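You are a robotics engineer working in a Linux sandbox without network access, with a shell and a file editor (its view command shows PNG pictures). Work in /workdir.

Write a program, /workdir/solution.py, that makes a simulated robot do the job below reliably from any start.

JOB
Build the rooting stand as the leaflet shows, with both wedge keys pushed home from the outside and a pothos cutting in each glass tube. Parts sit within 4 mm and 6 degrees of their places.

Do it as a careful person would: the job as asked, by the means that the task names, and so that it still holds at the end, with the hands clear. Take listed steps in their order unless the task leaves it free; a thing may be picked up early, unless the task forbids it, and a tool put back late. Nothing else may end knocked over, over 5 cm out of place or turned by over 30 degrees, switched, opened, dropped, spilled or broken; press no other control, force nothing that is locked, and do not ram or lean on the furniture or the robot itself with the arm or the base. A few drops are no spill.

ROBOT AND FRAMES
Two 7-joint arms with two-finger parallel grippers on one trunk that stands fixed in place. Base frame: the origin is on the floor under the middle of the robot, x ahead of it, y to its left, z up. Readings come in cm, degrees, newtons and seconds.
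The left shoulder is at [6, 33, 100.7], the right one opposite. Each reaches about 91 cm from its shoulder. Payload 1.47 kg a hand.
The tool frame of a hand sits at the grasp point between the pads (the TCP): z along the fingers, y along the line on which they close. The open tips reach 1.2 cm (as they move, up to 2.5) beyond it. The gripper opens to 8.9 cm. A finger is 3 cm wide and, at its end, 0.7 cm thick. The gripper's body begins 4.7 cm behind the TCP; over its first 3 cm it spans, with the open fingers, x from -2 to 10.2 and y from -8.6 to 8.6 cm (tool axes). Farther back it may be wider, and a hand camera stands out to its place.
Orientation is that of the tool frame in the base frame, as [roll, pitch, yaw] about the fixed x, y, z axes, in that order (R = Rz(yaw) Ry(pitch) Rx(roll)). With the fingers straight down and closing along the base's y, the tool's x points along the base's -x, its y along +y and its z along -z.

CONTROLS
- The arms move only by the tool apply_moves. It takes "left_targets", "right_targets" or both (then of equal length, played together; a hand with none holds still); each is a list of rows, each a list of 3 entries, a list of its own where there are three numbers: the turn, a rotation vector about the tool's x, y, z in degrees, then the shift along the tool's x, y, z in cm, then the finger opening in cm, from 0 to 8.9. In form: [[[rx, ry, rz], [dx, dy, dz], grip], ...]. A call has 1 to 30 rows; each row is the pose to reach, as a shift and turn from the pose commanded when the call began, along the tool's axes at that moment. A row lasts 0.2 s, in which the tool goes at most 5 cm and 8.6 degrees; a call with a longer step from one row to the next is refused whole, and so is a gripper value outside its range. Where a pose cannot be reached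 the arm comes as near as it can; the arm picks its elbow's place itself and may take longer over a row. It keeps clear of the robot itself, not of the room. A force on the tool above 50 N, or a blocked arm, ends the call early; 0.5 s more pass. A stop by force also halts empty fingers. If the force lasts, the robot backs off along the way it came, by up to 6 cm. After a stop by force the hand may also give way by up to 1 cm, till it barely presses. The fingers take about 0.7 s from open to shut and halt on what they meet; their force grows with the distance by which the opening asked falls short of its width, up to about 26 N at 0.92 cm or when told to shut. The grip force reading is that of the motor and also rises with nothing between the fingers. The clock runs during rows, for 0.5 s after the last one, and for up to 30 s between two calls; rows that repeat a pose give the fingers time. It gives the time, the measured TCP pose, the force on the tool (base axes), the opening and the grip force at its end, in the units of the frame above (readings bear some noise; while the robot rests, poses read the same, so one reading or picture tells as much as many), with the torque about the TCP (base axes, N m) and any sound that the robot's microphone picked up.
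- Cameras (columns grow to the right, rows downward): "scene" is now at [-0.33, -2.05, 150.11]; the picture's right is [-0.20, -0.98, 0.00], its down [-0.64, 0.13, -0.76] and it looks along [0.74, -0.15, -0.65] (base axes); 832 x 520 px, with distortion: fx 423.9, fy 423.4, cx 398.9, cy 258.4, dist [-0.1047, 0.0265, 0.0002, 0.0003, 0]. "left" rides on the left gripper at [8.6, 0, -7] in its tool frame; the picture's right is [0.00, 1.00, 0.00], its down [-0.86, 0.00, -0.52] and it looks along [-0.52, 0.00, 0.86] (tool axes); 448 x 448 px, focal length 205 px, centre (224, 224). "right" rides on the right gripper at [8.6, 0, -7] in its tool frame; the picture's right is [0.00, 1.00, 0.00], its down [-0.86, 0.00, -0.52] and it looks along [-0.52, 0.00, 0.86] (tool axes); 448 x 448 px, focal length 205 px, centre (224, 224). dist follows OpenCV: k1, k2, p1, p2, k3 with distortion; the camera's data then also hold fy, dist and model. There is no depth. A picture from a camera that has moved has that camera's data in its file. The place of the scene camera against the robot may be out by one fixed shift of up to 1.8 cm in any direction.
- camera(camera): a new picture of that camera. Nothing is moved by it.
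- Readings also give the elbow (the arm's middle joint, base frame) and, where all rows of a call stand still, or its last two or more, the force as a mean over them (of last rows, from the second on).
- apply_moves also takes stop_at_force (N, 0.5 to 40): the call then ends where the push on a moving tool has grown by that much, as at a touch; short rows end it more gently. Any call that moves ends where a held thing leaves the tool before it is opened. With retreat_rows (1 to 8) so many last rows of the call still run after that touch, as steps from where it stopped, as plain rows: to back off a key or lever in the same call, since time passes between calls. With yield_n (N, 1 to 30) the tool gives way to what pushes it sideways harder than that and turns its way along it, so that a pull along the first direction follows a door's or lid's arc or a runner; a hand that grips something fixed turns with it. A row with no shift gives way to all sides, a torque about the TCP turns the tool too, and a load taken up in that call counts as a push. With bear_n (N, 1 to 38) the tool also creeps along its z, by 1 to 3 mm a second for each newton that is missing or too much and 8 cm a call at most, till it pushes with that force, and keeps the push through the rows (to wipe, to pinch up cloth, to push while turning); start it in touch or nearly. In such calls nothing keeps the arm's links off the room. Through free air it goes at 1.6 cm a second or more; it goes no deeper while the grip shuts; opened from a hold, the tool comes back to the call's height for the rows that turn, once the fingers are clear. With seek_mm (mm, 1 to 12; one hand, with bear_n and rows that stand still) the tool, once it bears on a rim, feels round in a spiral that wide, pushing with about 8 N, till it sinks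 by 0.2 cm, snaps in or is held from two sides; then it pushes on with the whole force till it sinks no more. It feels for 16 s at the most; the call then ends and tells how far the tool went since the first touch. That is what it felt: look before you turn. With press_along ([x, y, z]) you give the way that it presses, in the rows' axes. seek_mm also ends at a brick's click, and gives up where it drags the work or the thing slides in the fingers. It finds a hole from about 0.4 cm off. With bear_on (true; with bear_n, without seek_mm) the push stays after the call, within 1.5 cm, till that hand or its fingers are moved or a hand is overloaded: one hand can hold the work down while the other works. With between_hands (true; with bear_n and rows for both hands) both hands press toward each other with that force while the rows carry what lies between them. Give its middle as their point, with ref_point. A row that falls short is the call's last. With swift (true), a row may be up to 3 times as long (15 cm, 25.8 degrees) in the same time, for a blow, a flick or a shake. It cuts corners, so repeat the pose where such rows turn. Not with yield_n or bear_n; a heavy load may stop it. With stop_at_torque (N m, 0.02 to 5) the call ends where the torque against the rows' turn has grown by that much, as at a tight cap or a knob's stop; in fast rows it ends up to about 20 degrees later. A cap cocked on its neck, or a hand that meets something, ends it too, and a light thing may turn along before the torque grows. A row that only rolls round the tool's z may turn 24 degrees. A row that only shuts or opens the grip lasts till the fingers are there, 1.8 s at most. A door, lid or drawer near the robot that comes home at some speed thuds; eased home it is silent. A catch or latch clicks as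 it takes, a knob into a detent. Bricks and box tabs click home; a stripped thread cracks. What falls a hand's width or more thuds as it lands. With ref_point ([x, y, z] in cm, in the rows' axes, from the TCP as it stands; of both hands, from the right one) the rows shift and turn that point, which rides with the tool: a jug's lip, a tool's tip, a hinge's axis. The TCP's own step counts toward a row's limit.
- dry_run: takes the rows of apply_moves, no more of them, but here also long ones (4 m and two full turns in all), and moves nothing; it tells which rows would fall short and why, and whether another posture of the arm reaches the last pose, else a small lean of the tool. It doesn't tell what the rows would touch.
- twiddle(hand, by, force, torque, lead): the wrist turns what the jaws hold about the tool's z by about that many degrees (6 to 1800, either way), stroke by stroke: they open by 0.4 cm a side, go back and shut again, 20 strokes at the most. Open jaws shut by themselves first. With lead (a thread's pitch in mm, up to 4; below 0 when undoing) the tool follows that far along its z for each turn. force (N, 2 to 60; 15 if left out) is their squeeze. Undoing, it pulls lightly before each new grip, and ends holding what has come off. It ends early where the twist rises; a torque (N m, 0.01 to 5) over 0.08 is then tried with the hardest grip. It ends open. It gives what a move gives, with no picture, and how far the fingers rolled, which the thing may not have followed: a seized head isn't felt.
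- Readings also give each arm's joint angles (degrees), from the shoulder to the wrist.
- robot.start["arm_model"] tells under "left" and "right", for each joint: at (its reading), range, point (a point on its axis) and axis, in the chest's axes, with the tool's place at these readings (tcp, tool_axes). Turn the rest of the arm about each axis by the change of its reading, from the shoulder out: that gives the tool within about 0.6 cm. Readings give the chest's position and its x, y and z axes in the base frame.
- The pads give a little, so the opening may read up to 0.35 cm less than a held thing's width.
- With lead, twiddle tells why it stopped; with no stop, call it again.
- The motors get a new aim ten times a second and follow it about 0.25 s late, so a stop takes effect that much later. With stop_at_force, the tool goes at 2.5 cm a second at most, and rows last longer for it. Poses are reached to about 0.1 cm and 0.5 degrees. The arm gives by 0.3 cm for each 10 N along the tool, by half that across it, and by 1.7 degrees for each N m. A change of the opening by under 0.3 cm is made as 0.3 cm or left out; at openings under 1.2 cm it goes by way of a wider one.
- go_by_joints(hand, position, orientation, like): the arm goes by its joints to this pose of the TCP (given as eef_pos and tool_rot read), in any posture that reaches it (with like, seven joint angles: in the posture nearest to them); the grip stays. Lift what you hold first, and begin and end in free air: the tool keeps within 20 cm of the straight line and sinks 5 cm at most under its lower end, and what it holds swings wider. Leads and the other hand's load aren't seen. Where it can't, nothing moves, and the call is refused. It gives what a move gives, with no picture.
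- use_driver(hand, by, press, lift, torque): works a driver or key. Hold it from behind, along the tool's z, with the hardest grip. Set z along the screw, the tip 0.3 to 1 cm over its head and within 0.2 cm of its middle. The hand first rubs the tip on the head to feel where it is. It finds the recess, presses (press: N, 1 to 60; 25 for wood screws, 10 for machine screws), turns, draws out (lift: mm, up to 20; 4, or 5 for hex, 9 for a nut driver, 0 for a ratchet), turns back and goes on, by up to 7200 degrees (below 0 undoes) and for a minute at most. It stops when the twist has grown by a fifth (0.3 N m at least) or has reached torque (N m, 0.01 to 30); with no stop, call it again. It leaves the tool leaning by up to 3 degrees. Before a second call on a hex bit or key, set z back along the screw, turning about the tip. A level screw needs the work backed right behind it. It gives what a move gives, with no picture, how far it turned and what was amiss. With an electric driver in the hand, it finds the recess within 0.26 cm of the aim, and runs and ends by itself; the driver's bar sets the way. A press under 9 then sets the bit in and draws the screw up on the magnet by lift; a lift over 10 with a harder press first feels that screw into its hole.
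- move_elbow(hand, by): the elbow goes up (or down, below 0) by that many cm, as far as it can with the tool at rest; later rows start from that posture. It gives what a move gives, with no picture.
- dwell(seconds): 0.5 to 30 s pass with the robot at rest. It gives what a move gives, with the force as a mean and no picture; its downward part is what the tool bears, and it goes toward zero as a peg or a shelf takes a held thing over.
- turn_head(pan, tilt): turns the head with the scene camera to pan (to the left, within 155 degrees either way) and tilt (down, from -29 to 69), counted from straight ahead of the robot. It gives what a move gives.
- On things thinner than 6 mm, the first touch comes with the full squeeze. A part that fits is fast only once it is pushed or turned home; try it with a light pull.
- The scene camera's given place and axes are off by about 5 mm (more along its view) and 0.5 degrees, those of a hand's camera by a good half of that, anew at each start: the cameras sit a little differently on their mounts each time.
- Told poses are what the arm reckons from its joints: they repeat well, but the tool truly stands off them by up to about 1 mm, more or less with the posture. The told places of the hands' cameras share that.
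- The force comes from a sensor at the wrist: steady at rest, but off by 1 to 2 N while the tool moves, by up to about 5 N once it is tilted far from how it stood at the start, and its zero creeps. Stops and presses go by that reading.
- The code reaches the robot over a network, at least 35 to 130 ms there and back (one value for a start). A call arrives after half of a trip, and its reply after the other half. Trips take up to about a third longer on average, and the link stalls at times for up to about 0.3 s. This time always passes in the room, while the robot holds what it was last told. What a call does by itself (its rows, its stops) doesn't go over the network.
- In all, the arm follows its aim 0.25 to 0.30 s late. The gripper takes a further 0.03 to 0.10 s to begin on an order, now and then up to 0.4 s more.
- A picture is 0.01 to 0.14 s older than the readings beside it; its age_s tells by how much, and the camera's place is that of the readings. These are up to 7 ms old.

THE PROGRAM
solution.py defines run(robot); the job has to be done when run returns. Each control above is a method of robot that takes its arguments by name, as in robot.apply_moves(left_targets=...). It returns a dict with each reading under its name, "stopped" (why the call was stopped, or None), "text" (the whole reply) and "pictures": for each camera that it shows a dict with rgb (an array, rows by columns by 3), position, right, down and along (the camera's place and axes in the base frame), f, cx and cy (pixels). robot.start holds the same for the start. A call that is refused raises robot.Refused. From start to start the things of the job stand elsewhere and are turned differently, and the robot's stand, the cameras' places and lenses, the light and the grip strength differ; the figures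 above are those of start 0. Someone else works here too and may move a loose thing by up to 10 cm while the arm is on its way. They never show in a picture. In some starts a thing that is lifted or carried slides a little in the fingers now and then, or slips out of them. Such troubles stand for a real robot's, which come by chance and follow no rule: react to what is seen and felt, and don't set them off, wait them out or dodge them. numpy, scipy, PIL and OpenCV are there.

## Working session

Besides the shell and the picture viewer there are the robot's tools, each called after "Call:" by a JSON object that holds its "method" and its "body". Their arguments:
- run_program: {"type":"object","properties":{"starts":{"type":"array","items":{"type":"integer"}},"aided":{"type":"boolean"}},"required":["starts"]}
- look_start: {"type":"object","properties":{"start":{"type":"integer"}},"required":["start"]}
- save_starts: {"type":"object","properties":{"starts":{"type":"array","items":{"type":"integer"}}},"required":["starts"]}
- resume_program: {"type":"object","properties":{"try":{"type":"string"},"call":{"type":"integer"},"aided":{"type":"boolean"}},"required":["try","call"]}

Start 0 reads:
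time: 0.0
left_eef_pos: [47.5, 24.46, 99.7]
left_tool_rot: [-180.0, 0.1, 180.0]
left_ft_force: [0.0, 0.0, 0.0]
left_ft_torque: [0.0, 0.0, 0.0]
left_grip_width: 8.88
left_finger_force: 0.0
left_joint angles: [89.2, -29.8, -65.8, 121.2, -28.2, 74.0, -145.0]
left_elbow: [10.59, 45.71, 127.21]
right_eef_pos: [40.72, -21.97, 103.56]
right_tool_rot: [-180.0, 0.0, -180.0]
right_ft_force: [0.0, 0.0, 0.0]
right_ft_torque: [0.0, 0.0, 0.0]
right_grip_width: 8.88
right_finger_force: 0.1
right_joint angles: [78.3, -36.2, -46.7, 126.2, -25.8, 81.4, -138.0]
right_elbow: [6.8, -47.89, 126.49]
chest position: [-0.01, 0.02, 100.69]
chest axes: [[1.0, 0.0, 0.0], [0.0, 1.0, 0.0], [0.0, 0.0, 1.0]]
head pan, tilt: [-11.7, 40.8]
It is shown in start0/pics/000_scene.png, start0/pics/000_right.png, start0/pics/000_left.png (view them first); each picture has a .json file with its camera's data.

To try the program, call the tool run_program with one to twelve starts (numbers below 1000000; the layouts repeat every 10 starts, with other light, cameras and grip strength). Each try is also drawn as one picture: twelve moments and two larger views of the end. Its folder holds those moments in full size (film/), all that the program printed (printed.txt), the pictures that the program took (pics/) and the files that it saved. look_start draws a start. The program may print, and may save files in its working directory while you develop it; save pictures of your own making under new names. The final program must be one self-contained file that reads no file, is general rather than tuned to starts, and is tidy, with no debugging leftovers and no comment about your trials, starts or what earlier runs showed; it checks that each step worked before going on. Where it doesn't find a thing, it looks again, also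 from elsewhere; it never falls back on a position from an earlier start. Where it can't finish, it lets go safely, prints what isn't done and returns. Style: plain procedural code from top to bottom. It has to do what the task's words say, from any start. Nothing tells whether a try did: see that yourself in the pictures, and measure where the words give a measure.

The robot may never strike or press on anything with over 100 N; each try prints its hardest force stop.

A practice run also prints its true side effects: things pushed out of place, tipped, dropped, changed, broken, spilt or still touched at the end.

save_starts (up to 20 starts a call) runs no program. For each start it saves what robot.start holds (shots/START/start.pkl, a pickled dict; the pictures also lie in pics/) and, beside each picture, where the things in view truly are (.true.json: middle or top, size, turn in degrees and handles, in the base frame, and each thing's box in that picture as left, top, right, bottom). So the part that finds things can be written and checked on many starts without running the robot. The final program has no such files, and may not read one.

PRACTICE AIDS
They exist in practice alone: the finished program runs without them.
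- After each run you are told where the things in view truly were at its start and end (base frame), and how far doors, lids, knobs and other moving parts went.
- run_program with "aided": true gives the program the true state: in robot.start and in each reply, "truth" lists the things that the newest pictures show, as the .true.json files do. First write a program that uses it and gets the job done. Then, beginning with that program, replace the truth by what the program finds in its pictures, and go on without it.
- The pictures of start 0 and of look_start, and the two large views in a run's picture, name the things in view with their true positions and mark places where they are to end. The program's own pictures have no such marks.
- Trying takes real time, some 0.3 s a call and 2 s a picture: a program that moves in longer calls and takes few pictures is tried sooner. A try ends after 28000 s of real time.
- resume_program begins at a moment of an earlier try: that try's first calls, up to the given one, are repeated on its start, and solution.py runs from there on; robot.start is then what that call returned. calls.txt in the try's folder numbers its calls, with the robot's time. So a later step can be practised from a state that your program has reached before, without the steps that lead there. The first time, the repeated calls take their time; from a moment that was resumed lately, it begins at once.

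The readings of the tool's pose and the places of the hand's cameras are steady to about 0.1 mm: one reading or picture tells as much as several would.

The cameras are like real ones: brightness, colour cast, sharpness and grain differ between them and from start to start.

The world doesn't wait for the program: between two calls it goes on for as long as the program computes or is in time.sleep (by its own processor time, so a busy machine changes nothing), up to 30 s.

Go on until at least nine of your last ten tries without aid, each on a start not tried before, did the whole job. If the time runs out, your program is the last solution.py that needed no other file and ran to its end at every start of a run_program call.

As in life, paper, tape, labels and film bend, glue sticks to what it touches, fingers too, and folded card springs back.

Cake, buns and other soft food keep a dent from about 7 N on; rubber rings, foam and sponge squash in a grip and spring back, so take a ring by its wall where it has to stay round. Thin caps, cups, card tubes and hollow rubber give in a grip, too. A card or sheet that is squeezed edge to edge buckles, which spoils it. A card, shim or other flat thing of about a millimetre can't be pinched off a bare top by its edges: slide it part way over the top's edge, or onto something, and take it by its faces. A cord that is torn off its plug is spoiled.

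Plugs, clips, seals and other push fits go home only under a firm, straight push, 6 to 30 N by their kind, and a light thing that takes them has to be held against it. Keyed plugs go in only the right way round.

```bash
cd /workdir; ls -laR . | head -60; cat start0/pics/*.json; nproc; free -g; python3 -c "import cv2, numpy, scipy; print(cv2.__version__, numpy.__version__, scipy.__version__)"; python3 --version
```

```text
.:
total 16
drwxr-xr-x  4 agent agent 4096 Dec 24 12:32 .
drwxr-xr-x 22 root  root  4096 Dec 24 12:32 ..
drwxr-xr-x  2 agent agent 4096 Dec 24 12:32 pics
drwxr-xr-x  3 agent agent 4096 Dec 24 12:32 start0

./pics:
total 8
drwxr-xr-x 2 agent agent 4096 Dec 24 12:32 .
drwxr-xr-x 4 agent agent 4096 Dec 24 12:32 ..

./start0:
total 12
drwxr-xr-x 3 agent agent 4096 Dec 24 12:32 .
drwxr-xr-x 4 agent agent 4096 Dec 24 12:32 ..
drwxr-xr-x 2 agent agent 4096 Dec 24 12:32 pics

./start0/pics:
total 1100
drwxr-xr-x 2 agent agent   4096 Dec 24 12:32 .
drwxr-xr-x 3 agent agent   4096 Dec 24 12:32 ..
-rw-r--r-- 1 agent agent    192 Jan  1  1970 000_left.json
-rw-r--r-- 1 agent agent 287197 Jan  1  1970 000_left.png
-rw-r--r-- 1 agent agent    196 Jan  1  1970 000_right.json
-rw-r--r-- 1 agent agent 249269 Jan  1  1970 000_right.png
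-rw-r--r-- 1 agent agent    274 Jan  1  1970 000_scene.json
-rw-r--r-- 1 agent agent 564585 Jan  1  1970 000_scene.png
{"position": [38.9, 24.54, 106.62], "right": [-0.0007, 1.0, 0.0002], "down": [0.8552, 0.0005, 0.5184], "along": [0.5184, 0.0006, -0.8552], "f": 205.2, "cx": 224.0, "cy": 224.0, "age_s": 0.091}{"position": [32.11, -21.89, 110.62], "right": [-0.0002, 1.0, -0.0005], "down": [0.8558, 0.0004, 0.5173], "along": [0.5173, -0.0003, -0.8558], "f": 205.2, "cx": 224.0, "cy": 224.0, "age_s": 0.076}{"position": [-0.33, -2.05, 150.11], "right": [-0.2032, -0.9791, 0.0], "down": [-0.6394, 0.1327, -0.7574], "along": [0.7416, -0.1539, -0.653], "f": 423.9, "cx": 398.9, "cy": 258.4, "fy": 423.4, "dist": [-0.1047, 0.0265, 0.0002, 0.0003, 0], "model": "radial", "age_s": 0.067}2
               total        used        free      shared  buff/cache   available
Mem:               3           0           3           0           0           3
Swap:              0           0           0
4.12.0 2.3.5 1.16.1
Python 3.13.15
```

View /workdir/start0/pics/000_scene.png

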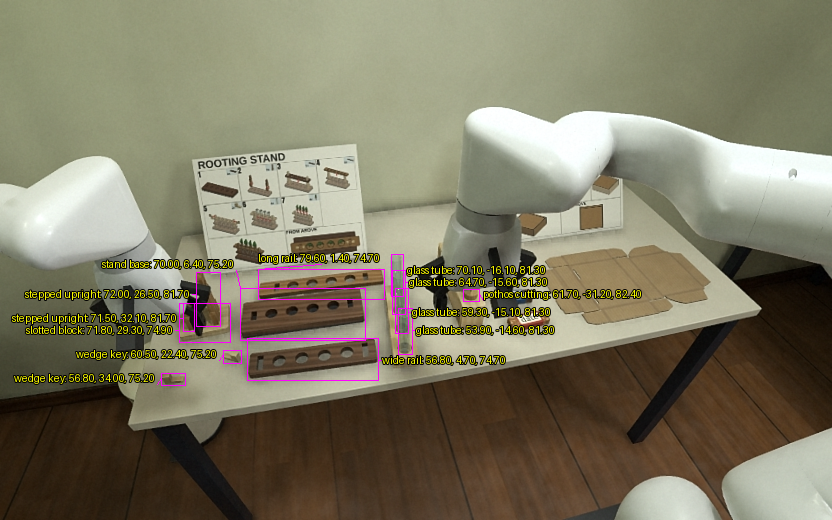

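View /workdir/start0/pics/000_right.png

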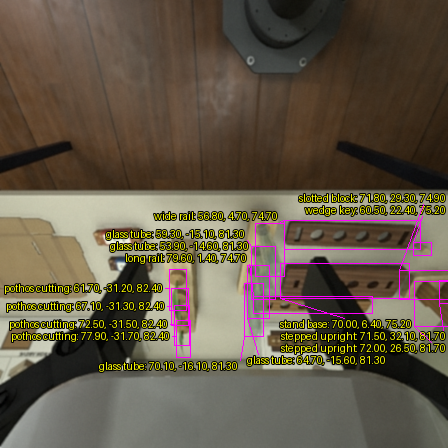

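View /workdir/start0/pics/000_left.png

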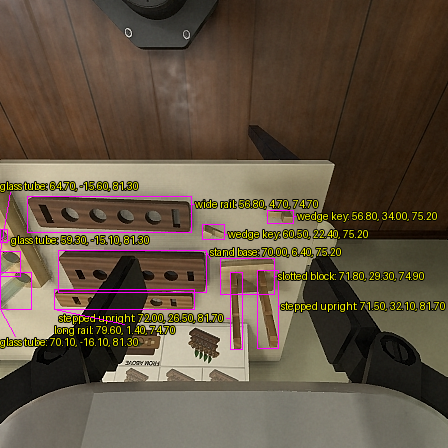

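Call:
{"method": "save_starts", "body": {"starts": [0,1,2,3,4,5,6,7,8,9,10,11,12,13,14,15,16,17,18,19]}}

```text
shots/0: start.pkl, pics/000_scene.true.json, pics/000_right.true.json, pics/000_left.true.json
shots/1: start.pkl, pics/000_scene.true.json, pics/000_right.true.json, pics/000_left.true.json
shots/2: start.pkl, pics/000_scene.true.json, pics/000_right.true.json, pics/000_left.true.json
shots/3: start.pkl, pics/000_scene.true.json, pics/000_right.true.json, pics/000_left.true.json
shots/4: start.pkl, pics/000_scene.true.json, pics/000_right.true.json, pics/000_left.true.json
shots/5: start.pkl, pics/000_scene.true.json, pics/000_right.true.json, pics/000_left.true.json
shots/6: start.pkl, pics/000_scene.true.json, pics/000_right.true.json, pics/000_left.true.json
shots/7: start.pkl, pics/000_scene.true.json, pics/000_right.true.json, pics/000_left.true.json
shots/8: start.pkl, pics/000_scene.true.json, pics/000_right.true.json, pics/000_left.true.json
shots/9: start.pkl, pics/000_scene.true.json, pics/000_right.true.json, pics/000_left.true.json
shots/10: start.pkl, pics/000_scene.true.json, pics/000_right.true.json, pics/000_left.true.json
shots/11: start.pkl, pics/000_scene.true.json, pics/000_right.true.json, pics/000_left.true.json
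shots/12: start.pkl, pics/000_scene.true.json, pics/000_right.true.json, pics/000_left.true.json
shots/13: start.pkl, pics/000_scene.true.json, pics/000_right.true.json, pics/000_left.true.json
shots/14: start.pkl, pics/000_scene.true.json, pics/000_right.true.json, pics/000_left.true.json
shots/15: start.pkl, pics/000_scene.true.json, pics/000_right.true.json, pics/000_left.true.json
shots/16: start.pkl, pics/000_scene.true.json, pics/000_right.true.json, pics/000_left.true.json
shots/17: start.pkl, pics/000_scene.true.json, pics/000_right.true.json, pics/000_left.true.json
shots/18: start.pkl, pics/000_scene.true.json, pics/000_right.true.json, pics/000_left.true.json
shots/19: start.pkl, pics/000_scene.true.json, pics/000_right.true.json, pics/000_left.true.json
```

```bash
cd /workdir; ls -R shots/0; cat shots/0/pics/000_scene.true.json; echo; python3 -c "
import pickle
d=pickle.load(open('shots/0/start.pkl','rb'))
for k,v in d.items():
    if k=='pictures':
        for c,p in v.items(): print(c,{kk:(vv if kk!='rgb' else vv.shape) for kk,vv in p.items()})
    else: print(k,':',v)
"
```

```text
shots/0:
pics
start.pkl

shots/0/pics:
000_left.json
000_left.png
000_left.true.json
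000_right.json
000_right.png
000_right.true.json
000_scene.json
000_scene.png
000_scene.true.json
{"time_s": 0.0, "things": [{"name": "stand base", "centre": [70.0, 6.4, 75.2], "size": [28.0, 9.2, 2.4], "yaw": -91.0, "tilt": 0, "foot_top_z": [74.0, 76.4], "box": [240, 288, 365, 340]}, {"name": "stepped upright", "centre": [71.5, 32.1, 81.7], "size": [1.2, 5.2, 14.9], "yaw": -85.0, "tilt": 0, "foot_top_z": [74.3, 89.2], "box": [183, 303, 194, 331]}, {"name": "wedge key", "centre": [60.5, 22.4, 75.2], "size": [4.0, 1.2, 2.4], "yaw": -118.0, "tilt": 0, "foot_top_z": [74.0, 76.4], "box": [223, 350, 241, 363]}, {"name": "stepped upright", "centre": [72.0, 26.5, 81.7], "size": [1.2, 5.2, 14.9], "yaw": -85.0, "tilt": 0, "foot_top_z": [74.3, 89.2], "box": [196, 272, 220, 326]}, {"name": "wedge key", "centre": [56.8, 34.0, 75.2], "size": [4.0, 1.2, 2.4], "yaw": 88.0, "tilt": 0, "foot_top_z": [74.0, 76.4], "box": [161, 373, 185, 385]}, {"name": "wide rail", "centre": [56.8, 4.7, 74.7], "size": [27.0, 5.6, 1.3], "yaw": -92.0, "tilt": 0, "foot_top_z": [74.0, 75.3], "box": [247, 338, 378, 380]}, {"name": "long rail", "centre": [79.6, 1.4, 74.7], "size": [31.2, 4.6, 1.3], "yaw": -92.0, "tilt": 0, "foot_top_z": [74.0, 75.3], "box": [258, 269, 384, 299]}, {"name": "glass tube", "centre": [53.9, -14.6, 81.3], "size": [2.7, 2.7, 13.5], "yaw": -95.0, "tilt": 0, "foot_top_z": [74.6, 88.1], "box": [398, 308, 412, 354]}, {"name": "pothos cutting", "centre": [61.7, -31.2, 82.4], "size": [3.7, 3.2, 13.2], "yaw": -22.0, "tilt": 0, "foot_top_z": [75.8, 89.0], "box": [463, 289, 479, 301]}, {"name": "glass tube", "centre": [59.3, -15.1, 81.3], "size": [2.7, 2.7, 13.5], "yaw": -95.0, "tilt": 0, "foot_top_z": [74.6, 88.1], "box": [395, 288, 408, 333]}, {"name": "pothos cutting", "centre": [67.1, -31.3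, 82.4], "size": [3.7, 3.2, 13.2], "yaw": 18.0, "tilt": 0, "foot_top_z": [75.8, 89.0]}, {"name": "glass tube", "centre": [64.7, -15.6, 81.3], "size": [2.7, 2.7, 13.5], "yaw": -95.0, "tilt": 0, "foot_top_z": [74.6, 88.1], "box": [392, 270, 405, 314]}, {"name": "pothos cutting", "centre": [72.5, -31.5, 82.4], "size": [3.7, 3.2, 13.2], "yaw": -7.0, "tilt": 0, "foot_top_z": [75.8, 89.0]}, {"name": "glass tube", "centre": [70.1, -16.1, 81.3], "size": [2.7, 2.7, 13.5], "yaw": -95.0, "tilt": 0, "foot_top_z": [74.6, 88.1], "box": [391, 254, 403, 296]}, {"name": "pothos cutting", "centre": [77.9, -31.7, 82.4], "size": [3.7, 3.2, 13.2], "yaw": 8.0, "tilt": 0, "foot_top_z": [75.8, 89.0]}, {"name": "slotted block", "centre": [71.8, 29.3, 74.9], "size": [11.0, 8.0, 1.8], "yaw": -85.0, "tilt": 0, "foot_top_z": [74.0, 75.8], "box": [179, 303, 230, 342]}]}
stopped : None
text : time: 0.0
left_eef_pos: [47.5, 24.46, 99.7]
left_tool_rot: [-180.0, 0.1, 180.0]
left_ft_force: [0.0, 0.0, 0.0]
left_ft_torque: [0.0, 0.0, 0.0]
left_grip_width: 8.88
left_finger_force: 0.0
left_joint angles: [89.2, -29.8, -65.8, 121.2, -28.2, 74.0, -145.0]
left_elbow: [10.59, 45.71, 127.21]
right_eef_pos: [40.72, -21.97, 103.56]
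right_tool_rot: [-180.0, 0.0, -180.0]
right_ft_force: [0.0, 0.0, 0.0]
right_ft_torque: [0.0, 0.0, 0.0]
right_grip_width: 8.88
right_finger_force: 0.1
right_joint angles: [78.3, -36.2, -46.7, 126.2, -25.8, 81.4, -138.0]
right_elbow: [6.8, -47.89, 126.49]
chest position: [-0.01, 0.02, 100.69]
chest axes: [[1.0, 0.0, 0.0], [0.0, 1.0, 0.0], [0.0, 0.0, 1.0]]
head pan, tilt: [-11.7, 40.8]
time : 0.0
left_eef_pos : [47.5, 24.46, 99.7]
left_tool_rot : [-180.0, 0.1, 180.0]
left_ft_force : [0.0, 0.0, 0.0]
left_ft_torque : [0.0, 0.0, 0.0]
left_grip_width : 8.88
left_finger_force : 0.0
left_joint angles : [89.2, -29.8, -65.8, 121.2, -28.2, 74.0, -145.0]
left_elbow : [10.59, 45.71, 127.21]
right_eef_pos : [40.72, -21.97, 103.56]
right_tool_rot : [-180.0, 0.0, -180.0]
right_ft_force : [0.0, 0.0, 0.0]
right_ft_torque : [0.0, 0.0, 0.0]
right_grip_width : 8.88
right_finger_force : 0.1
right_joint angles : [78.3, -36.2, -46.7, 126.2, -25.8, 81.4, -138.0]
right_elbow : [6.8, -47.89, 126.49]
chest position : [-0.01, 0.02, 100.69]
chest axes : [[1.0, 0.0, 0.0], [0.0, 1.0, 0.0], [0.0, 0.0, 1.0]]
head pan, tilt : [-11.7, 40.8]
scene {'position': array([ -0.33,  -2.05, 150.11]), 'right': array([-0.2032, -0.9791,  0.    ]), 'down': array([-0.6394,  0.1327, -0.7574]), 'along': array([ 0.7416, -0.1539, -0.653 ]), 'f': 423.9, 'cx': 398.9, 'cy': 258.4, 'fy': 423.4, 'dist': array([-0.1047,  0.0265,  0.0002,  0.0003,  0.    ]), 'model': 'radial', 'age_s': 0.067, 'rgb': (520, 832, 3)}
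right {'position': array([ 32.11, -21.89, 110.62]), 'right': array([-2.e-04,  1.e+00, -5.e-04]), 'down': array([8.558e-01, 4.000e-04, 5.173e-01]), 'along': array([ 5.173e-01, -3.000e-04, -8.558e-01]), 'f': 205.2, 'cx': 224.0, 'cy': 224.0, 'age_s': 0.076, 'rgb': (448, 448, 3)}
left {'position': array([ 38.9 ,  24.54, 106.62]), 'right': array([-7.e-04,  1.e+00,  2.e-04]), 'down': array([8.552e-01, 5.000e-04, 5.184e-01]), 'along': array([ 5.184e-01,  6.000e-04, -8.552e-01]), 'f': 205.2, 'cx': 224.0, 'cy': 224.0, 'age_s': 0.091, 'rgb': (448, 448, 3)}
arm_model : {'left': {'at': [89.22, -29.77, -65.78, 121.17, -28.19, 73.98, -145.01], 'range': [[-175.0, 175.0], [-116.0, 118.0], [-175.0, 175.0], [-3.0, 181.0], [-175.0, 175.0], [-95.0, 178.0], [-175.0, 175.0]], 'point': [[6.0, 33.0, 0.0], [6.0, 33.0, 0.0], [5.8, 47.55, 25.43], [10.61, 45.74, 26.5], [41.23, 28.79, 23.66], [41.23, 28.79, 23.66], [47.48, 24.43, 13.97]], 'axis': [[0.0, 0.0, -1.0], [0.9999, 0.0137, 0.0], [0.0068, -0.4965, -0.868], [0.3994, 0.7972, -0.4528], [-0.7879, 0.551, 0.275], [0.5734, 0.8192, 0.0017], [-0.0018, -0.0007, 1.0]], 'slides': [False, False, False, False, False, False, False], 'tcp': [47.5, 24.45, -1.01], 'tool_axes': [[-1.0, -0.0001, -0.0018], [-0.0001, 1.0, 0.0007], [0.0018, 0.0007, -1.0]]}, 'right': {'at': [78.34, -36.22, -46.67, 126.23, -25.81, 81.36, -138.03], 'range': [[-175.0, 175.0], [-116.0, 118.0], [-175.0, 175.0], [-3.0, 181.0], [-175.0, 175.0], [-95.0, 178.0], [-175.0, 175.0]], 'point': [[6.0, -33.0, 0.0], [6.0, -33.0, 0.0], [2.5, -49.96, 23.64], [6.83, -47.88, 25.77], [35.05, -27.06, 27.54], [35.05, -27.06, 27.54], [40.71, -21.98, 17.84]], 'axis': [[0.0, 0.0, 1.0], [-0.9794, 0.2021, 0.0], [-0.1194, -0.5787, 0.8067], [-0.5535, 0.7134, 0.4298], [0.7355, 0.6608, -0.1497], [-0.6684, 0.7438,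 -0.0007], [0.0009, -0.0002, -1.0]], 'slides': [False, False, False, False, False, False, False], 'tcp': [40.72, -21.98, 2.86], 'tool_axes': [[-1.0, 0.0004, -0.0009], [0.0004, 1.0, -0.0002], [0.0009, -0.0002, -1.0]]}}
```

View /workdir/shots/0/pics/000_scene.png

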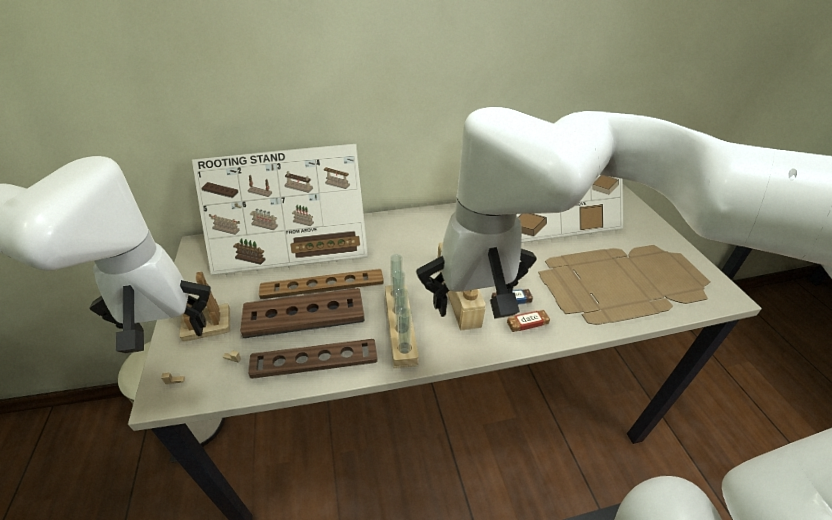

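```bash
cd /workdir; mkdir -p view; python3 -c "
import pickle,cv2,numpy as np,json
for g in range(3):
    ims=[]
    for s in range(1+g*4,5+g*4):
        d=pickle.load(open(f'shots/{s}/start.pkl','rb'))
        im=d['pictures']['scene']['rgb'][:,:,::-1].copy()
        cv2.putText(im,str(s),(10,30),0,1,(0,0,255),2)
        ims.append(im)
    cv2.imwrite(f'view/g{g}.png',np.vstack([np.hstack(ims[:2]),np.hstack(ims[2:])]))
for s in range(20):
    T={}
    for c in ['scene','left','right']:
        for t in json.load(open(f'shots/{s}/pics/000_{c}.true.json'))['things']:
            T[(t['name'],tuple(t['centre']))]=t
    d=pickle.load(open(f'shots/{s}/start.pkl','rb'))
    print('start',s,d['left_eef_pos'],d['right_eef_pos'],d['head pan, tilt'],d['chest position'])
    if s<12:
      for k in sorted(T):
        t=T[k]
        print('   ',t['name'],t['centre'],t['size'],t['yaw'],t['foot_top_z'])
" > view/layouts.txt; head -80 view/layouts.txt; grep start view/layouts.txt
```

```text
start 0 [47.5, 24.46, 99.7] [40.72, -21.97, 103.56] [-11.7, 40.8] [-0.01, 0.02, 100.69]
    glass tube [53.9, -14.6, 81.3] [2.7, 2.7, 13.5] -95.0 [74.6, 88.1]
    glass tube [59.3, -15.1, 81.3] [2.7, 2.7, 13.5] -95.0 [74.6, 88.1]
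    glass tube [64.7, -15.6, 81.3] [2.7, 2.7, 13.5] -95.0 [74.6, 88.1]
    glass tube [70.1, -16.1, 81.3] [2.7, 2.7, 13.5] -95.0 [74.6, 88.1]
    long rail [79.6, 1.4, 74.7] [31.2, 4.6, 1.3] -92.0 [74.0, 75.3]
    pothos cutting [61.7, -31.2, 82.4] [3.7, 3.2, 13.2] -22.0 [75.8, 89.0]
    pothos cutting [67.1, -31.3, 82.4] [3.7, 3.2, 13.2] 18.0 [75.8, 89.0]
    pothos cutting [72.5, -31.5, 82.4] [3.7, 3.2, 13.2] -7.0 [75.8, 89.0]
    pothos cutting [77.9, -31.7, 82.4] [3.7, 3.2, 13.2] 8.0 [75.8, 89.0]
    slotted block [71.8, 29.3, 74.9] [11.0, 8.0, 1.8] -85.0 [74.0, 75.8]
    stand base [70.0, 6.4, 75.2] [28.0, 9.2, 2.4] -91.0 [74.0, 76.4]
    stepped upright [71.5, 32.1, 81.7] [1.2, 5.2, 14.9] -85.0 [74.3, 89.2]
    stepped upright [72.0, 26.5, 81.7] [1.2, 5.2, 14.9] -85.0 [74.3, 89.2]
    wedge key [56.8, 34.0, 75.2] [4.0, 1.2, 2.4] 88.0 [74.0, 76.4]
    wedge key [60.5, 22.4, 75.2] [4.0, 1.2, 2.4] -118.0 [74.0, 76.4]
    wide rail [56.8, 4.7, 74.7] [27.0, 5.6, 1.3] -92.0 [74.0, 75.3]
start 1 [44.18, 13.77, 100.2] [35.03, -60.63, 109.07] [0.1, 46.7] [0.01, 0.01, 100.7]
start 0 [47.5, 24.46, 99.7] [40.72, -21.97, 103.56] [-11.7, 40.8] [-0.01, 0.02, 100.69]
start 1 [44.18, 13.77, 100.2] [35.03, -60.63, 109.07] [0.1, 46.7] [0.01, 0.01, 100.7]Traceback (most recent call last):
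  File "<string>", line 21, in <module>
    print('   ',t['name'],t['centre'],t['size'],t['yaw'],t['foot_top_z'])
                                      ~^^^^^^^^
KeyError: 'size'
```

View /workdir/view/g0.png

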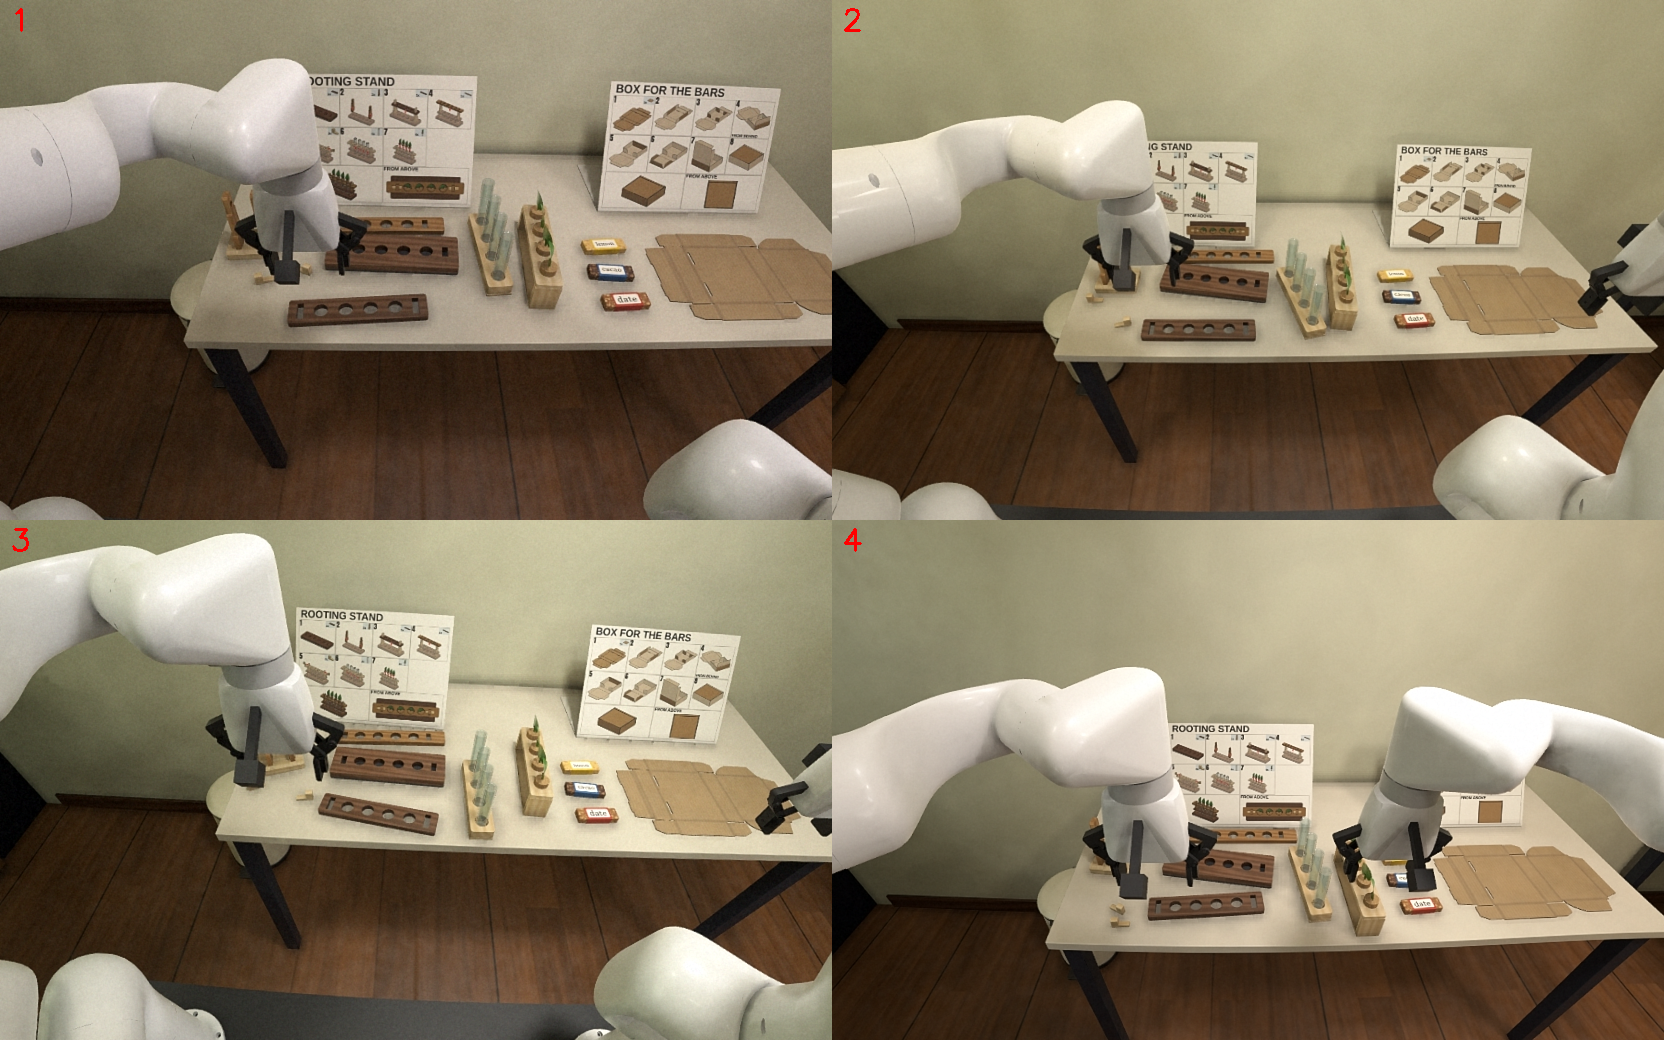

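View /workdir/view/g1.png

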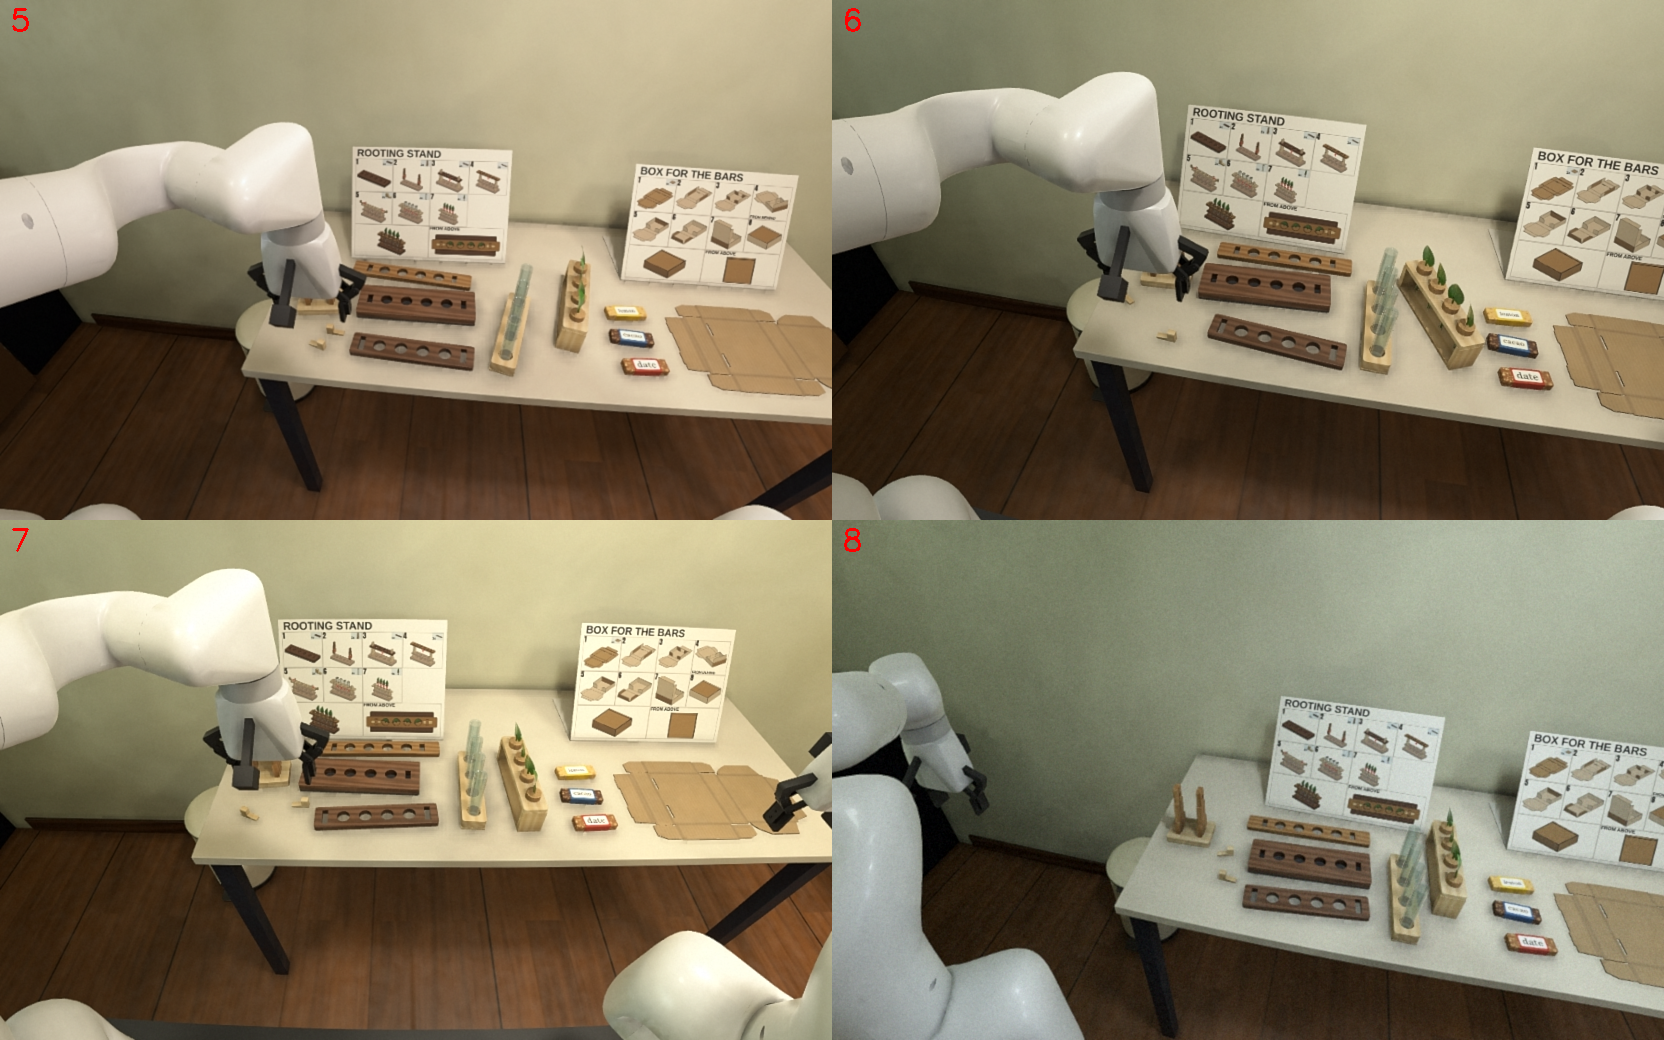

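View /workdir/view/g2.png

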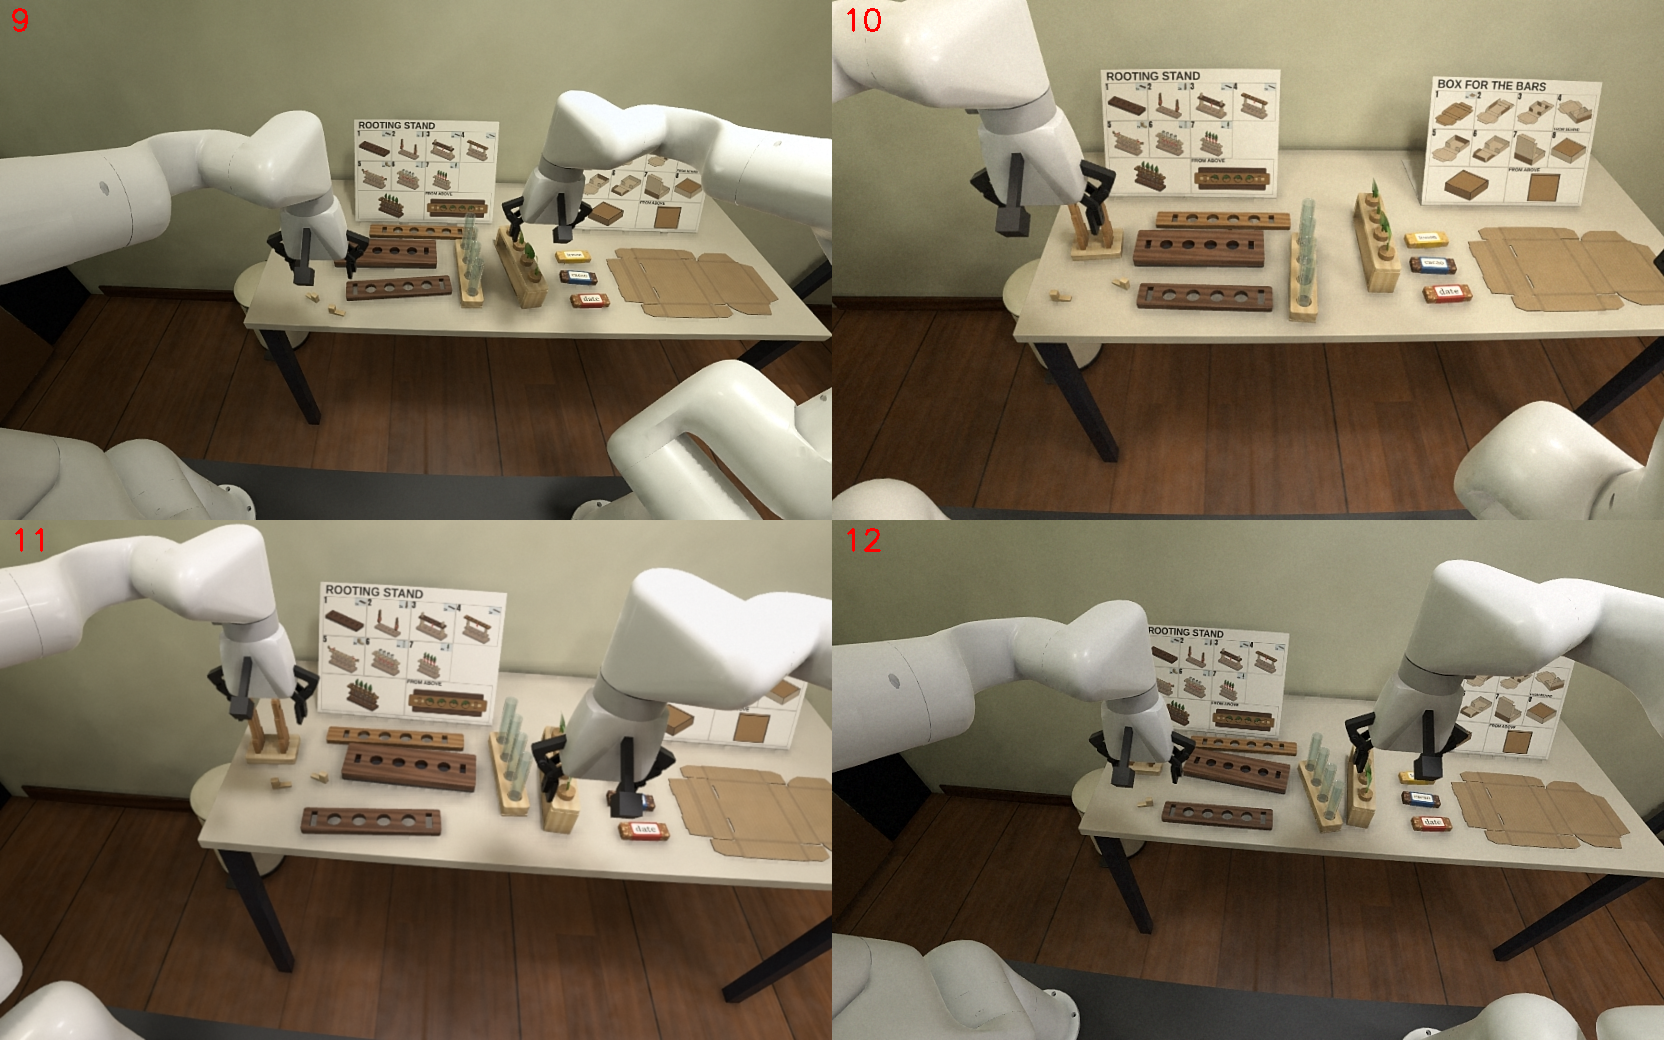

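```bash
cd /workdir; python3 -c "
import pickle,cv2,numpy as np,json
odd=set()
for s in range(20):
    T={}
    for c in ['scene','left','right']:
        for t in json.load(open(f'shots/{s}/pics/000_{c}.true.json'))['things']:
            if 'size' not in t: odd.add(json.dumps(t)); continue
            T[(t['name'],tuple(t['centre']))]=t
    d=pickle.load(open(f'shots/{s}/start.pkl','rb'))
    print('start',s,d['left_eef_pos'],d['left_tool_rot'],d['right_eef_pos'],d['right_tool_rot'],d['head pan, tilt'],d['chest position'], d['pictures']['scene']['f'],d['pictures']['left']['f'],d['pictures']['right']['f'])
    if s<12:
      last=None;line=''
      for k in sorted(T):
        t=T[k]
        if t['name']!=last: line+=' | '+t['name'].split()[0]
        last=t['name']
        line+=' (%.1f,%.1f,%d)'%(t['centre'][0],t['centre'][1],t['yaw'])
      print(line, T[sorted(T)[-1]]['foot_top_z'])
print(list(odd)[:6])
"
```

```text
start 0 [47.5, 24.46, 99.7] [-180.0, 0.1, 180.0] [40.72, -21.97, 103.56] [-180.0, 0.0, -180.0] [-11.7, 40.8] [-0.01, 0.02, 100.69] 423.9 205.2 205.2
 | glass (53.9,-14.6,-95) (59.3,-15.1,-95) (64.7,-15.6,-95) (70.1,-16.1,-95) | long (79.6,1.4,-92) | pothos (61.7,-31.2,-22) (67.1,-31.3,18) (72.5,-31.5,-7) (77.9,-31.7,8) | slotted (71.8,29.3,-85) | stand (70.0,6.4,-91) | stepped (71.5,32.1,-85) (72.0,26.5,-85) | wedge (56.8,34.0,88) (60.5,22.4,-118) | wide (56.8,4.7,-92) [74.0, 75.3]
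start 1 [44.18, 13.77, 100.2] [-180.0, 0.0, -180.0] [35.03, -60.63, 109.07] [179.9, 0.1, -180.0] [0.1, 46.7] [0.01, 0.01, 100.7] 476.7 205.2 205.2
 | glass (62.2,-18.9,-85) (67.6,-18.5,-85) (73.0,-18.0,-85) (78.4,-17.6,-85) | long (79.2,6.4,-90) | pothos (59.4,-27.4,-24) (64.8,-27.8,16) (70.2,-28.1,-9) (75.6,-28.5,6) | stand (69.9,2.5,-93) | stepped (72.9,36.0,-86) (73.3,30.4,-86) | wedge (63.0,28.8,106) (65.8,21.3,-114) | wide (55.1,8.9,-86) [74.0, 75.3]
start 2 [43.77, 14.99, 104.08] [-180.0, -0.1, -180.0] [35.15, -60.51, 105.95] [-179.9, 0.0, -179.9] [-0.3, 42.5] [0.01, 0.01, 100.7] 388.1 205.2 205.2
 | glass (55.8,-18.5,-77) (61.1,-17.3,-77) (66.3,-16.0,-77) (71.6,-14.7,-77) | long (81.0,4.0,-90) | pothos (58.7,-26.3,-27) (64.0,-27.0,13) (69.4,-27.7,-12) (74.7,-28.4,3) | stand (70.3,4.9,-99) | stepped (71.2,28.3,-91) (71.3,33.9,-91) | wedge (56.8,27.0,-78) (64.6,35.8,91) | wide (55.0,8.4,-90) [74.0, 75.3]
start 3 [35.56, 16.42, 109.38] [180.0, 0.0, -180.0] [35.09, -60.49, 101.75] [179.9, -0.1, 180.0] [2.4, 47.2] [-0.0, -0.0, 100.69] 413.7 205.2 205.2
 | glass (52.6,-16.8,-89) (58.0,-16.7,-89) (63.4,-16.6,-89) (68.8,-16.5,-89) | long (81.3,5.7,-88) | pothos (60.2,-30.1,-24) (65.6,-30.4,16) (71.0,-30.8,-9) (76.4,-31.2,6) | stand (69.8,4.5,-93) | stepped (70.3,34.7,-70) (72.2,29.4,-70) | wedge (59.3,23.7,-83) (62.2,36.2,118) | wide (55.2,6.1,-100) [74.0, 75.3]
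start 4 [37.5, 11.29, 109.52] [-180.0, 0.0, -180.0] [40.69, -22.04, 106.32] [-179.9, 0.0, 180.0] [0.3, 35.0] [0.01, 0.01, 100.68] 385.9 205.2 205.2
 | cutting (61.5,-29.4,-89) | glass (56.8,-19.3,-84) (62.2,-18.7,-84) (67.6,-18.2,-84) (72.9,-17.6,-84) | long (81.9,-2.3,-90) | pothos (53.4,-29.5,-19) (58.8,-29.5,21) (64.2,-29.4,-4) (69.6,-29.3,11) | stand (70.2,3.8,-99) | stepped (71.5,28.8,-95) (72.1,34.4,-95) | wedge (53.0,25.8,95) (57.1,27.6,-118) | wide (58.1,6.6,-86) [74.0, 75.3]
start 5 [42.01, 19.43, 102.76] [-180.0, 0.0, -180.0] [35.25, -60.33, 103.45] [180.0, 0.0, 180.0] [7.0, 40.4] [0.0, -0.01, 100.71] 418.9 205.2 205.2
 | glass (56.1,-14.2,-104) (61.3,-15.6,-104) (66.5,-16.9,-104) (71.8,-18.3,-104) | long (81.2,8.2,-95) | pothos (64.1,-29.3,-34) (69.3,-30.6,6) (74.6,-31.9,-19) (79.8,-33.2,-4) | stand (70.2,5.9,-89) | stepped (69.1,32.1,-81) (69.9,26.6,-81) | wedge (56.2,26.8,-108) (60.4,23.6,87) | wide (56.8,5.7,-93) [74.0, 75.3]
start 6 [41.38, 20.73, 103.25] [-180.0, 0.0, -180.0] [43.99, -67.99, 98.86] [180.0, 0.0, -180.0] [10.8, 42.0] [-0.0, 0.01, 100.7] 477.7 205.2 205.2
 | glass (57.0,-16.0,-93) (62.3,-16.3,-93) (67.7,-16.6,-93) (73.1,-16.9,-93) | long (81.8,4.3,-91) | pothos (61.3,-31.4,2) (66.3,-29.4,42) (71.3,-27.3,17) (76.3,-25.3,32) | stand (71.2,7.3,-87) | stepped (71.6,32.0,-86) (71.9,26.4,-86) | wedge (54.5,24.6,-95) (63.0,36.0,55) | wide (57.6,3.1,-96) [74.0, 75.3]
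start 7 [43.2, 16.6, 104.12] [-180.0, 0.0, 180.0] [35.31, -60.24, 103.02] [180.0, 0.0, 180.0] [0.2, 45.9] [0.01, -0.01, 100.7] 430.1 205.2 205.2
 | glass (58.7,-17.5,-93) (64.1,-17.8,-93) (69.5,-18.1,-93) (74.9,-18.4,-93) | long (81.0,4.0,-90) | pothos (58.8,-29.4,-18) (64.2,-29.1,22) (69.6,-28.9,-3) (75.0,-28.7,12) | stand (70.6,7.7,-92) | stepped (71.5,33.3,-84) (72.1,27.7,-84) | wedge (59.0,31.7,68) (62.4,20.9,-92) | wide (58.8,3.6,-87) [74.0, 75.3]
start 8 [44.67, 67.21, 101.27] [180.0, 0.0, 180.0] [34.62, -61.02, 102.92] [180.0, 0.0, -180.0] [13.6, 36.7] [0.0, 0.0, 100.71] 421.9 205.2 205.2
 | glass (55.8,-18.9,-91) (61.2,-19.0,-91) (66.6,-19.0,-91) (72.0,-19.1,-91) | long (80.7,3.3,-89) | pothos (64.7,-28.1,-23) (70.1,-28.4,17) (75.5,-28.6,-8) (80.8,-28.9,7) | stand (69.2,2.0,-88) | stepped (73.3,35.0,-88) (73.5,29.4,-88) | wedge (61.1,19.7,87) (68.5,22.1,-73) | wide (58.2,1.6,-85) [74.0, 75.3]
start 9 [43.16, 16.77, 100.13] [-180.0, 0.0, 180.0] [54.89, -24.42, 98.98] [-179.9, -0.1, -179.9] [2.1, 46.1] [-0.0, -0.01, 100.7] 373.3 205.2 205.2
 | cutting (66.5,-27.3,-81) | glass (57.4,-14.1,-89) (62.8,-14.0,-89) (68.2,-13.9,-89) (73.6,-13.8,-89) | long (81.7,-1.8,-90) | pothos (58.5,-28.6,-11) (63.8,-27.7,29) (69.1,-26.9,4) (74.5,-26.0,19) | stand (71.8,8.3,-89) | stepped (75.8,28.6,-120) (78.7,33.4,-120) | wedge (51.9,19.0,78) (56.2,26.1,-123) | wide (60.0,4.2,-83) [74.0, 75.3]
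start 10 [41.25, 21.0, 109.75] [-180.0, 0.0, -180.0] [34.96, -60.66, 107.92] [180.0, 0.0, 180.0] [-0.1, 46.5] [0.02, -0.01, 100.69] 474.7 205.2 205.2
 | glass (53.9,-14.6,-95) (59.3,-15.1,-95) (64.7,-15.6,-95) (70.1,-16.1,-95) | long (79.6,1.4,-92) | pothos (61.7,-31.2,-22) (67.1,-31.3,18) (72.5,-31.5,-7) (77.9,-31.7,8) | stand (70.0,6.4,-91) | stepped (71.5,32.1,-85) (72.0,26.5,-85) | wedge (56.8,34.0,88) (60.5,22.4,-118) | wide (56.8,4.7,-92) [74.0, 75.3]
start 11 [56.48, 24.53, 99.84] [180.0, 0.1, -179.7] [41.0, -21.65, 103.19] [-179.8, 0.2, -180.0] [4.9, 47.5] [0.01, -0.02, 100.71] 475.6 205.2 205.2
 | glass (62.2,-18.9,-85) (67.6,-18.5,-85) (73.0,-18.0,-85) (78.4,-17.6,-85) | long (79.2,6.4,-90) | pothos (59.4,-27.4,-24) (64.8,-27.8,16) (70.2,-28.1,-9) (75.6,-28.5,6) | slotted (73.1,33.2,-86) | stand (69.9,2.5,-93) | stepped (72.9,36.0,-86) (73.3,30.4,-86) | wedge (63.0,28.8,106) (65.8,21.3,-114) | wide (55.1,8.9,-86) [74.0, 75.3]
start 12 [42.5, 18.27, 102.2] [-180.0, 0.0, -180.0] [41.47, -20.57, 108.96] [180.0, 0.0, 180.0] [5.0, 47.0] [0.0, 0.01, 100.69] 375.9 205.2 205.2
start 13 [42.72, 17.7, 100.95] [-180.0, 0.0, 180.0] [41.0, -21.49, 102.82] [-180.0, 0.1, -180.0] [0.3, 46.9] [0.0, 0.0, 100.69] 406.4 205.2 205.2
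start 14 [44.03, 14.21, 104.04] [180.0, 0.0, 180.0] [34.4, -61.23, 109.38] [180.0, 0.0, 180.0] [-2.4, 47.4] [-0.01, 0.0, 100.69] 466.9 205.2 205.2
start 15 [42.86, 17.46, 101.47] [-180.0, 0.0, -180.0] [54.18, -27.06, 100.49] [180.0, -0.1, 179.9] [-2.3, 46.6] [0.02, -0.01, 100.71] 393.1 205.2 205.2
start 16 [41.39, 20.73, 107.63] [-180.0, 0.0, -180.0] [35.45, -60.18, 102.82] [-180.0, 0.0, 180.0] [3.2, 46.3] [-0.02, -0.01, 100.72] 415.3 205.2 205.2
start 17 [40.96, 21.5, 108.85] [-179.9, 0.1, -180.0] [35.31, -60.29, 101.9] [-180.0, 0.1, 179.9] [-4.4, 47.4] [0.0, -0.01, 100.69] 375.9 205.2 205.2
start 18 [43.27, 16.45, 99.66] [180.0, 0.0, 180.0] [34.6, -61.06, 100.75] [-179.9, 0.0, 179.9] [3.0, 47.1] [0.01, -0.01, 100.7] 479.3 205.2 205.2
start 19 [41.02, 21.28, 107.87] [-179.9, -0.2, -179.8] [42.12, -19.12, 105.99] [-179.8, 0.0, -179.9] [-0.2, 46.6] [0.01, -0.0, 100.69] 451.8 205.2 205.2
['{"name": "brown box right front ear", "centre": [54.9, -61.3, 74.1], "handles": [[55.3, -59.2, 74.1]], "moves": "turns", "axis": [1.0, 0.0, 0.0], "pivot": [54.8, -64.0, 74.1], "now": -0.0, "shut_open": [90.0, 0.0], "box": [208, 246, 235, 260]}', '{"name": "brown box right front ear", "centre": [54.9, -61.3, 74.1], "handles": [[55.3, -59.2, 74.1]], "moves": "turns", "axis": [1.0, 0.0, 0.0], "pivot": [54.8, -64.0, 74.1], "now": -0.0, "shut_open": [90.0, 0.0], "box": [679, 295, 712, 312]}', '{"name": "brown box right front ear", "centre": [54.9, -61.3, 74.1], "handles": [[55.3, -59.2, 74.1]], "moves": "turns", "axis": [1.0, 0.0, 0.0], "pivot": [54.8, -64.0, 74.1], "now": -0.0, "shut_open": [90.0, 0.0], "box": [664, 287, 697, 303]}', '{"name": "brown box right front ear", "centre": [54.9, -61.3, 74.1], "handles": [[55.3, -59.2, 74.1]], "moves": "turns", "axis": [1.0, 0.0, 0.0], "pivot": [54.8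, -64.0, 74.1], "now": -0.0, "shut_open": [90.0, 0.0], "box": [211, 229, 234, 242]}', '{"name": "brown box right side", "centre": [54.9, -70.8, 74.1], "moves": "turns", "axis": [0.0, 1.0, 0.0], "pivot": [57.0, -70.8, 74.1], "now": 0.0, "shut_open": [90.0, 0.0], "box": [792, 393, 839, 422]}', '{"name": "brown box right front ear", "centre": [54.9, -61.3, 74.1], "handles": [[55.3, -59.2, 74.1]], "moves": "turns", "axis": [1.0, 0.0, 0.0], "pivot": [54.8, -64.0, 74.1], "now": -0.0, "shut_open": [90.0, 0.0], "box": [206, 246, 233, 261]}']
```

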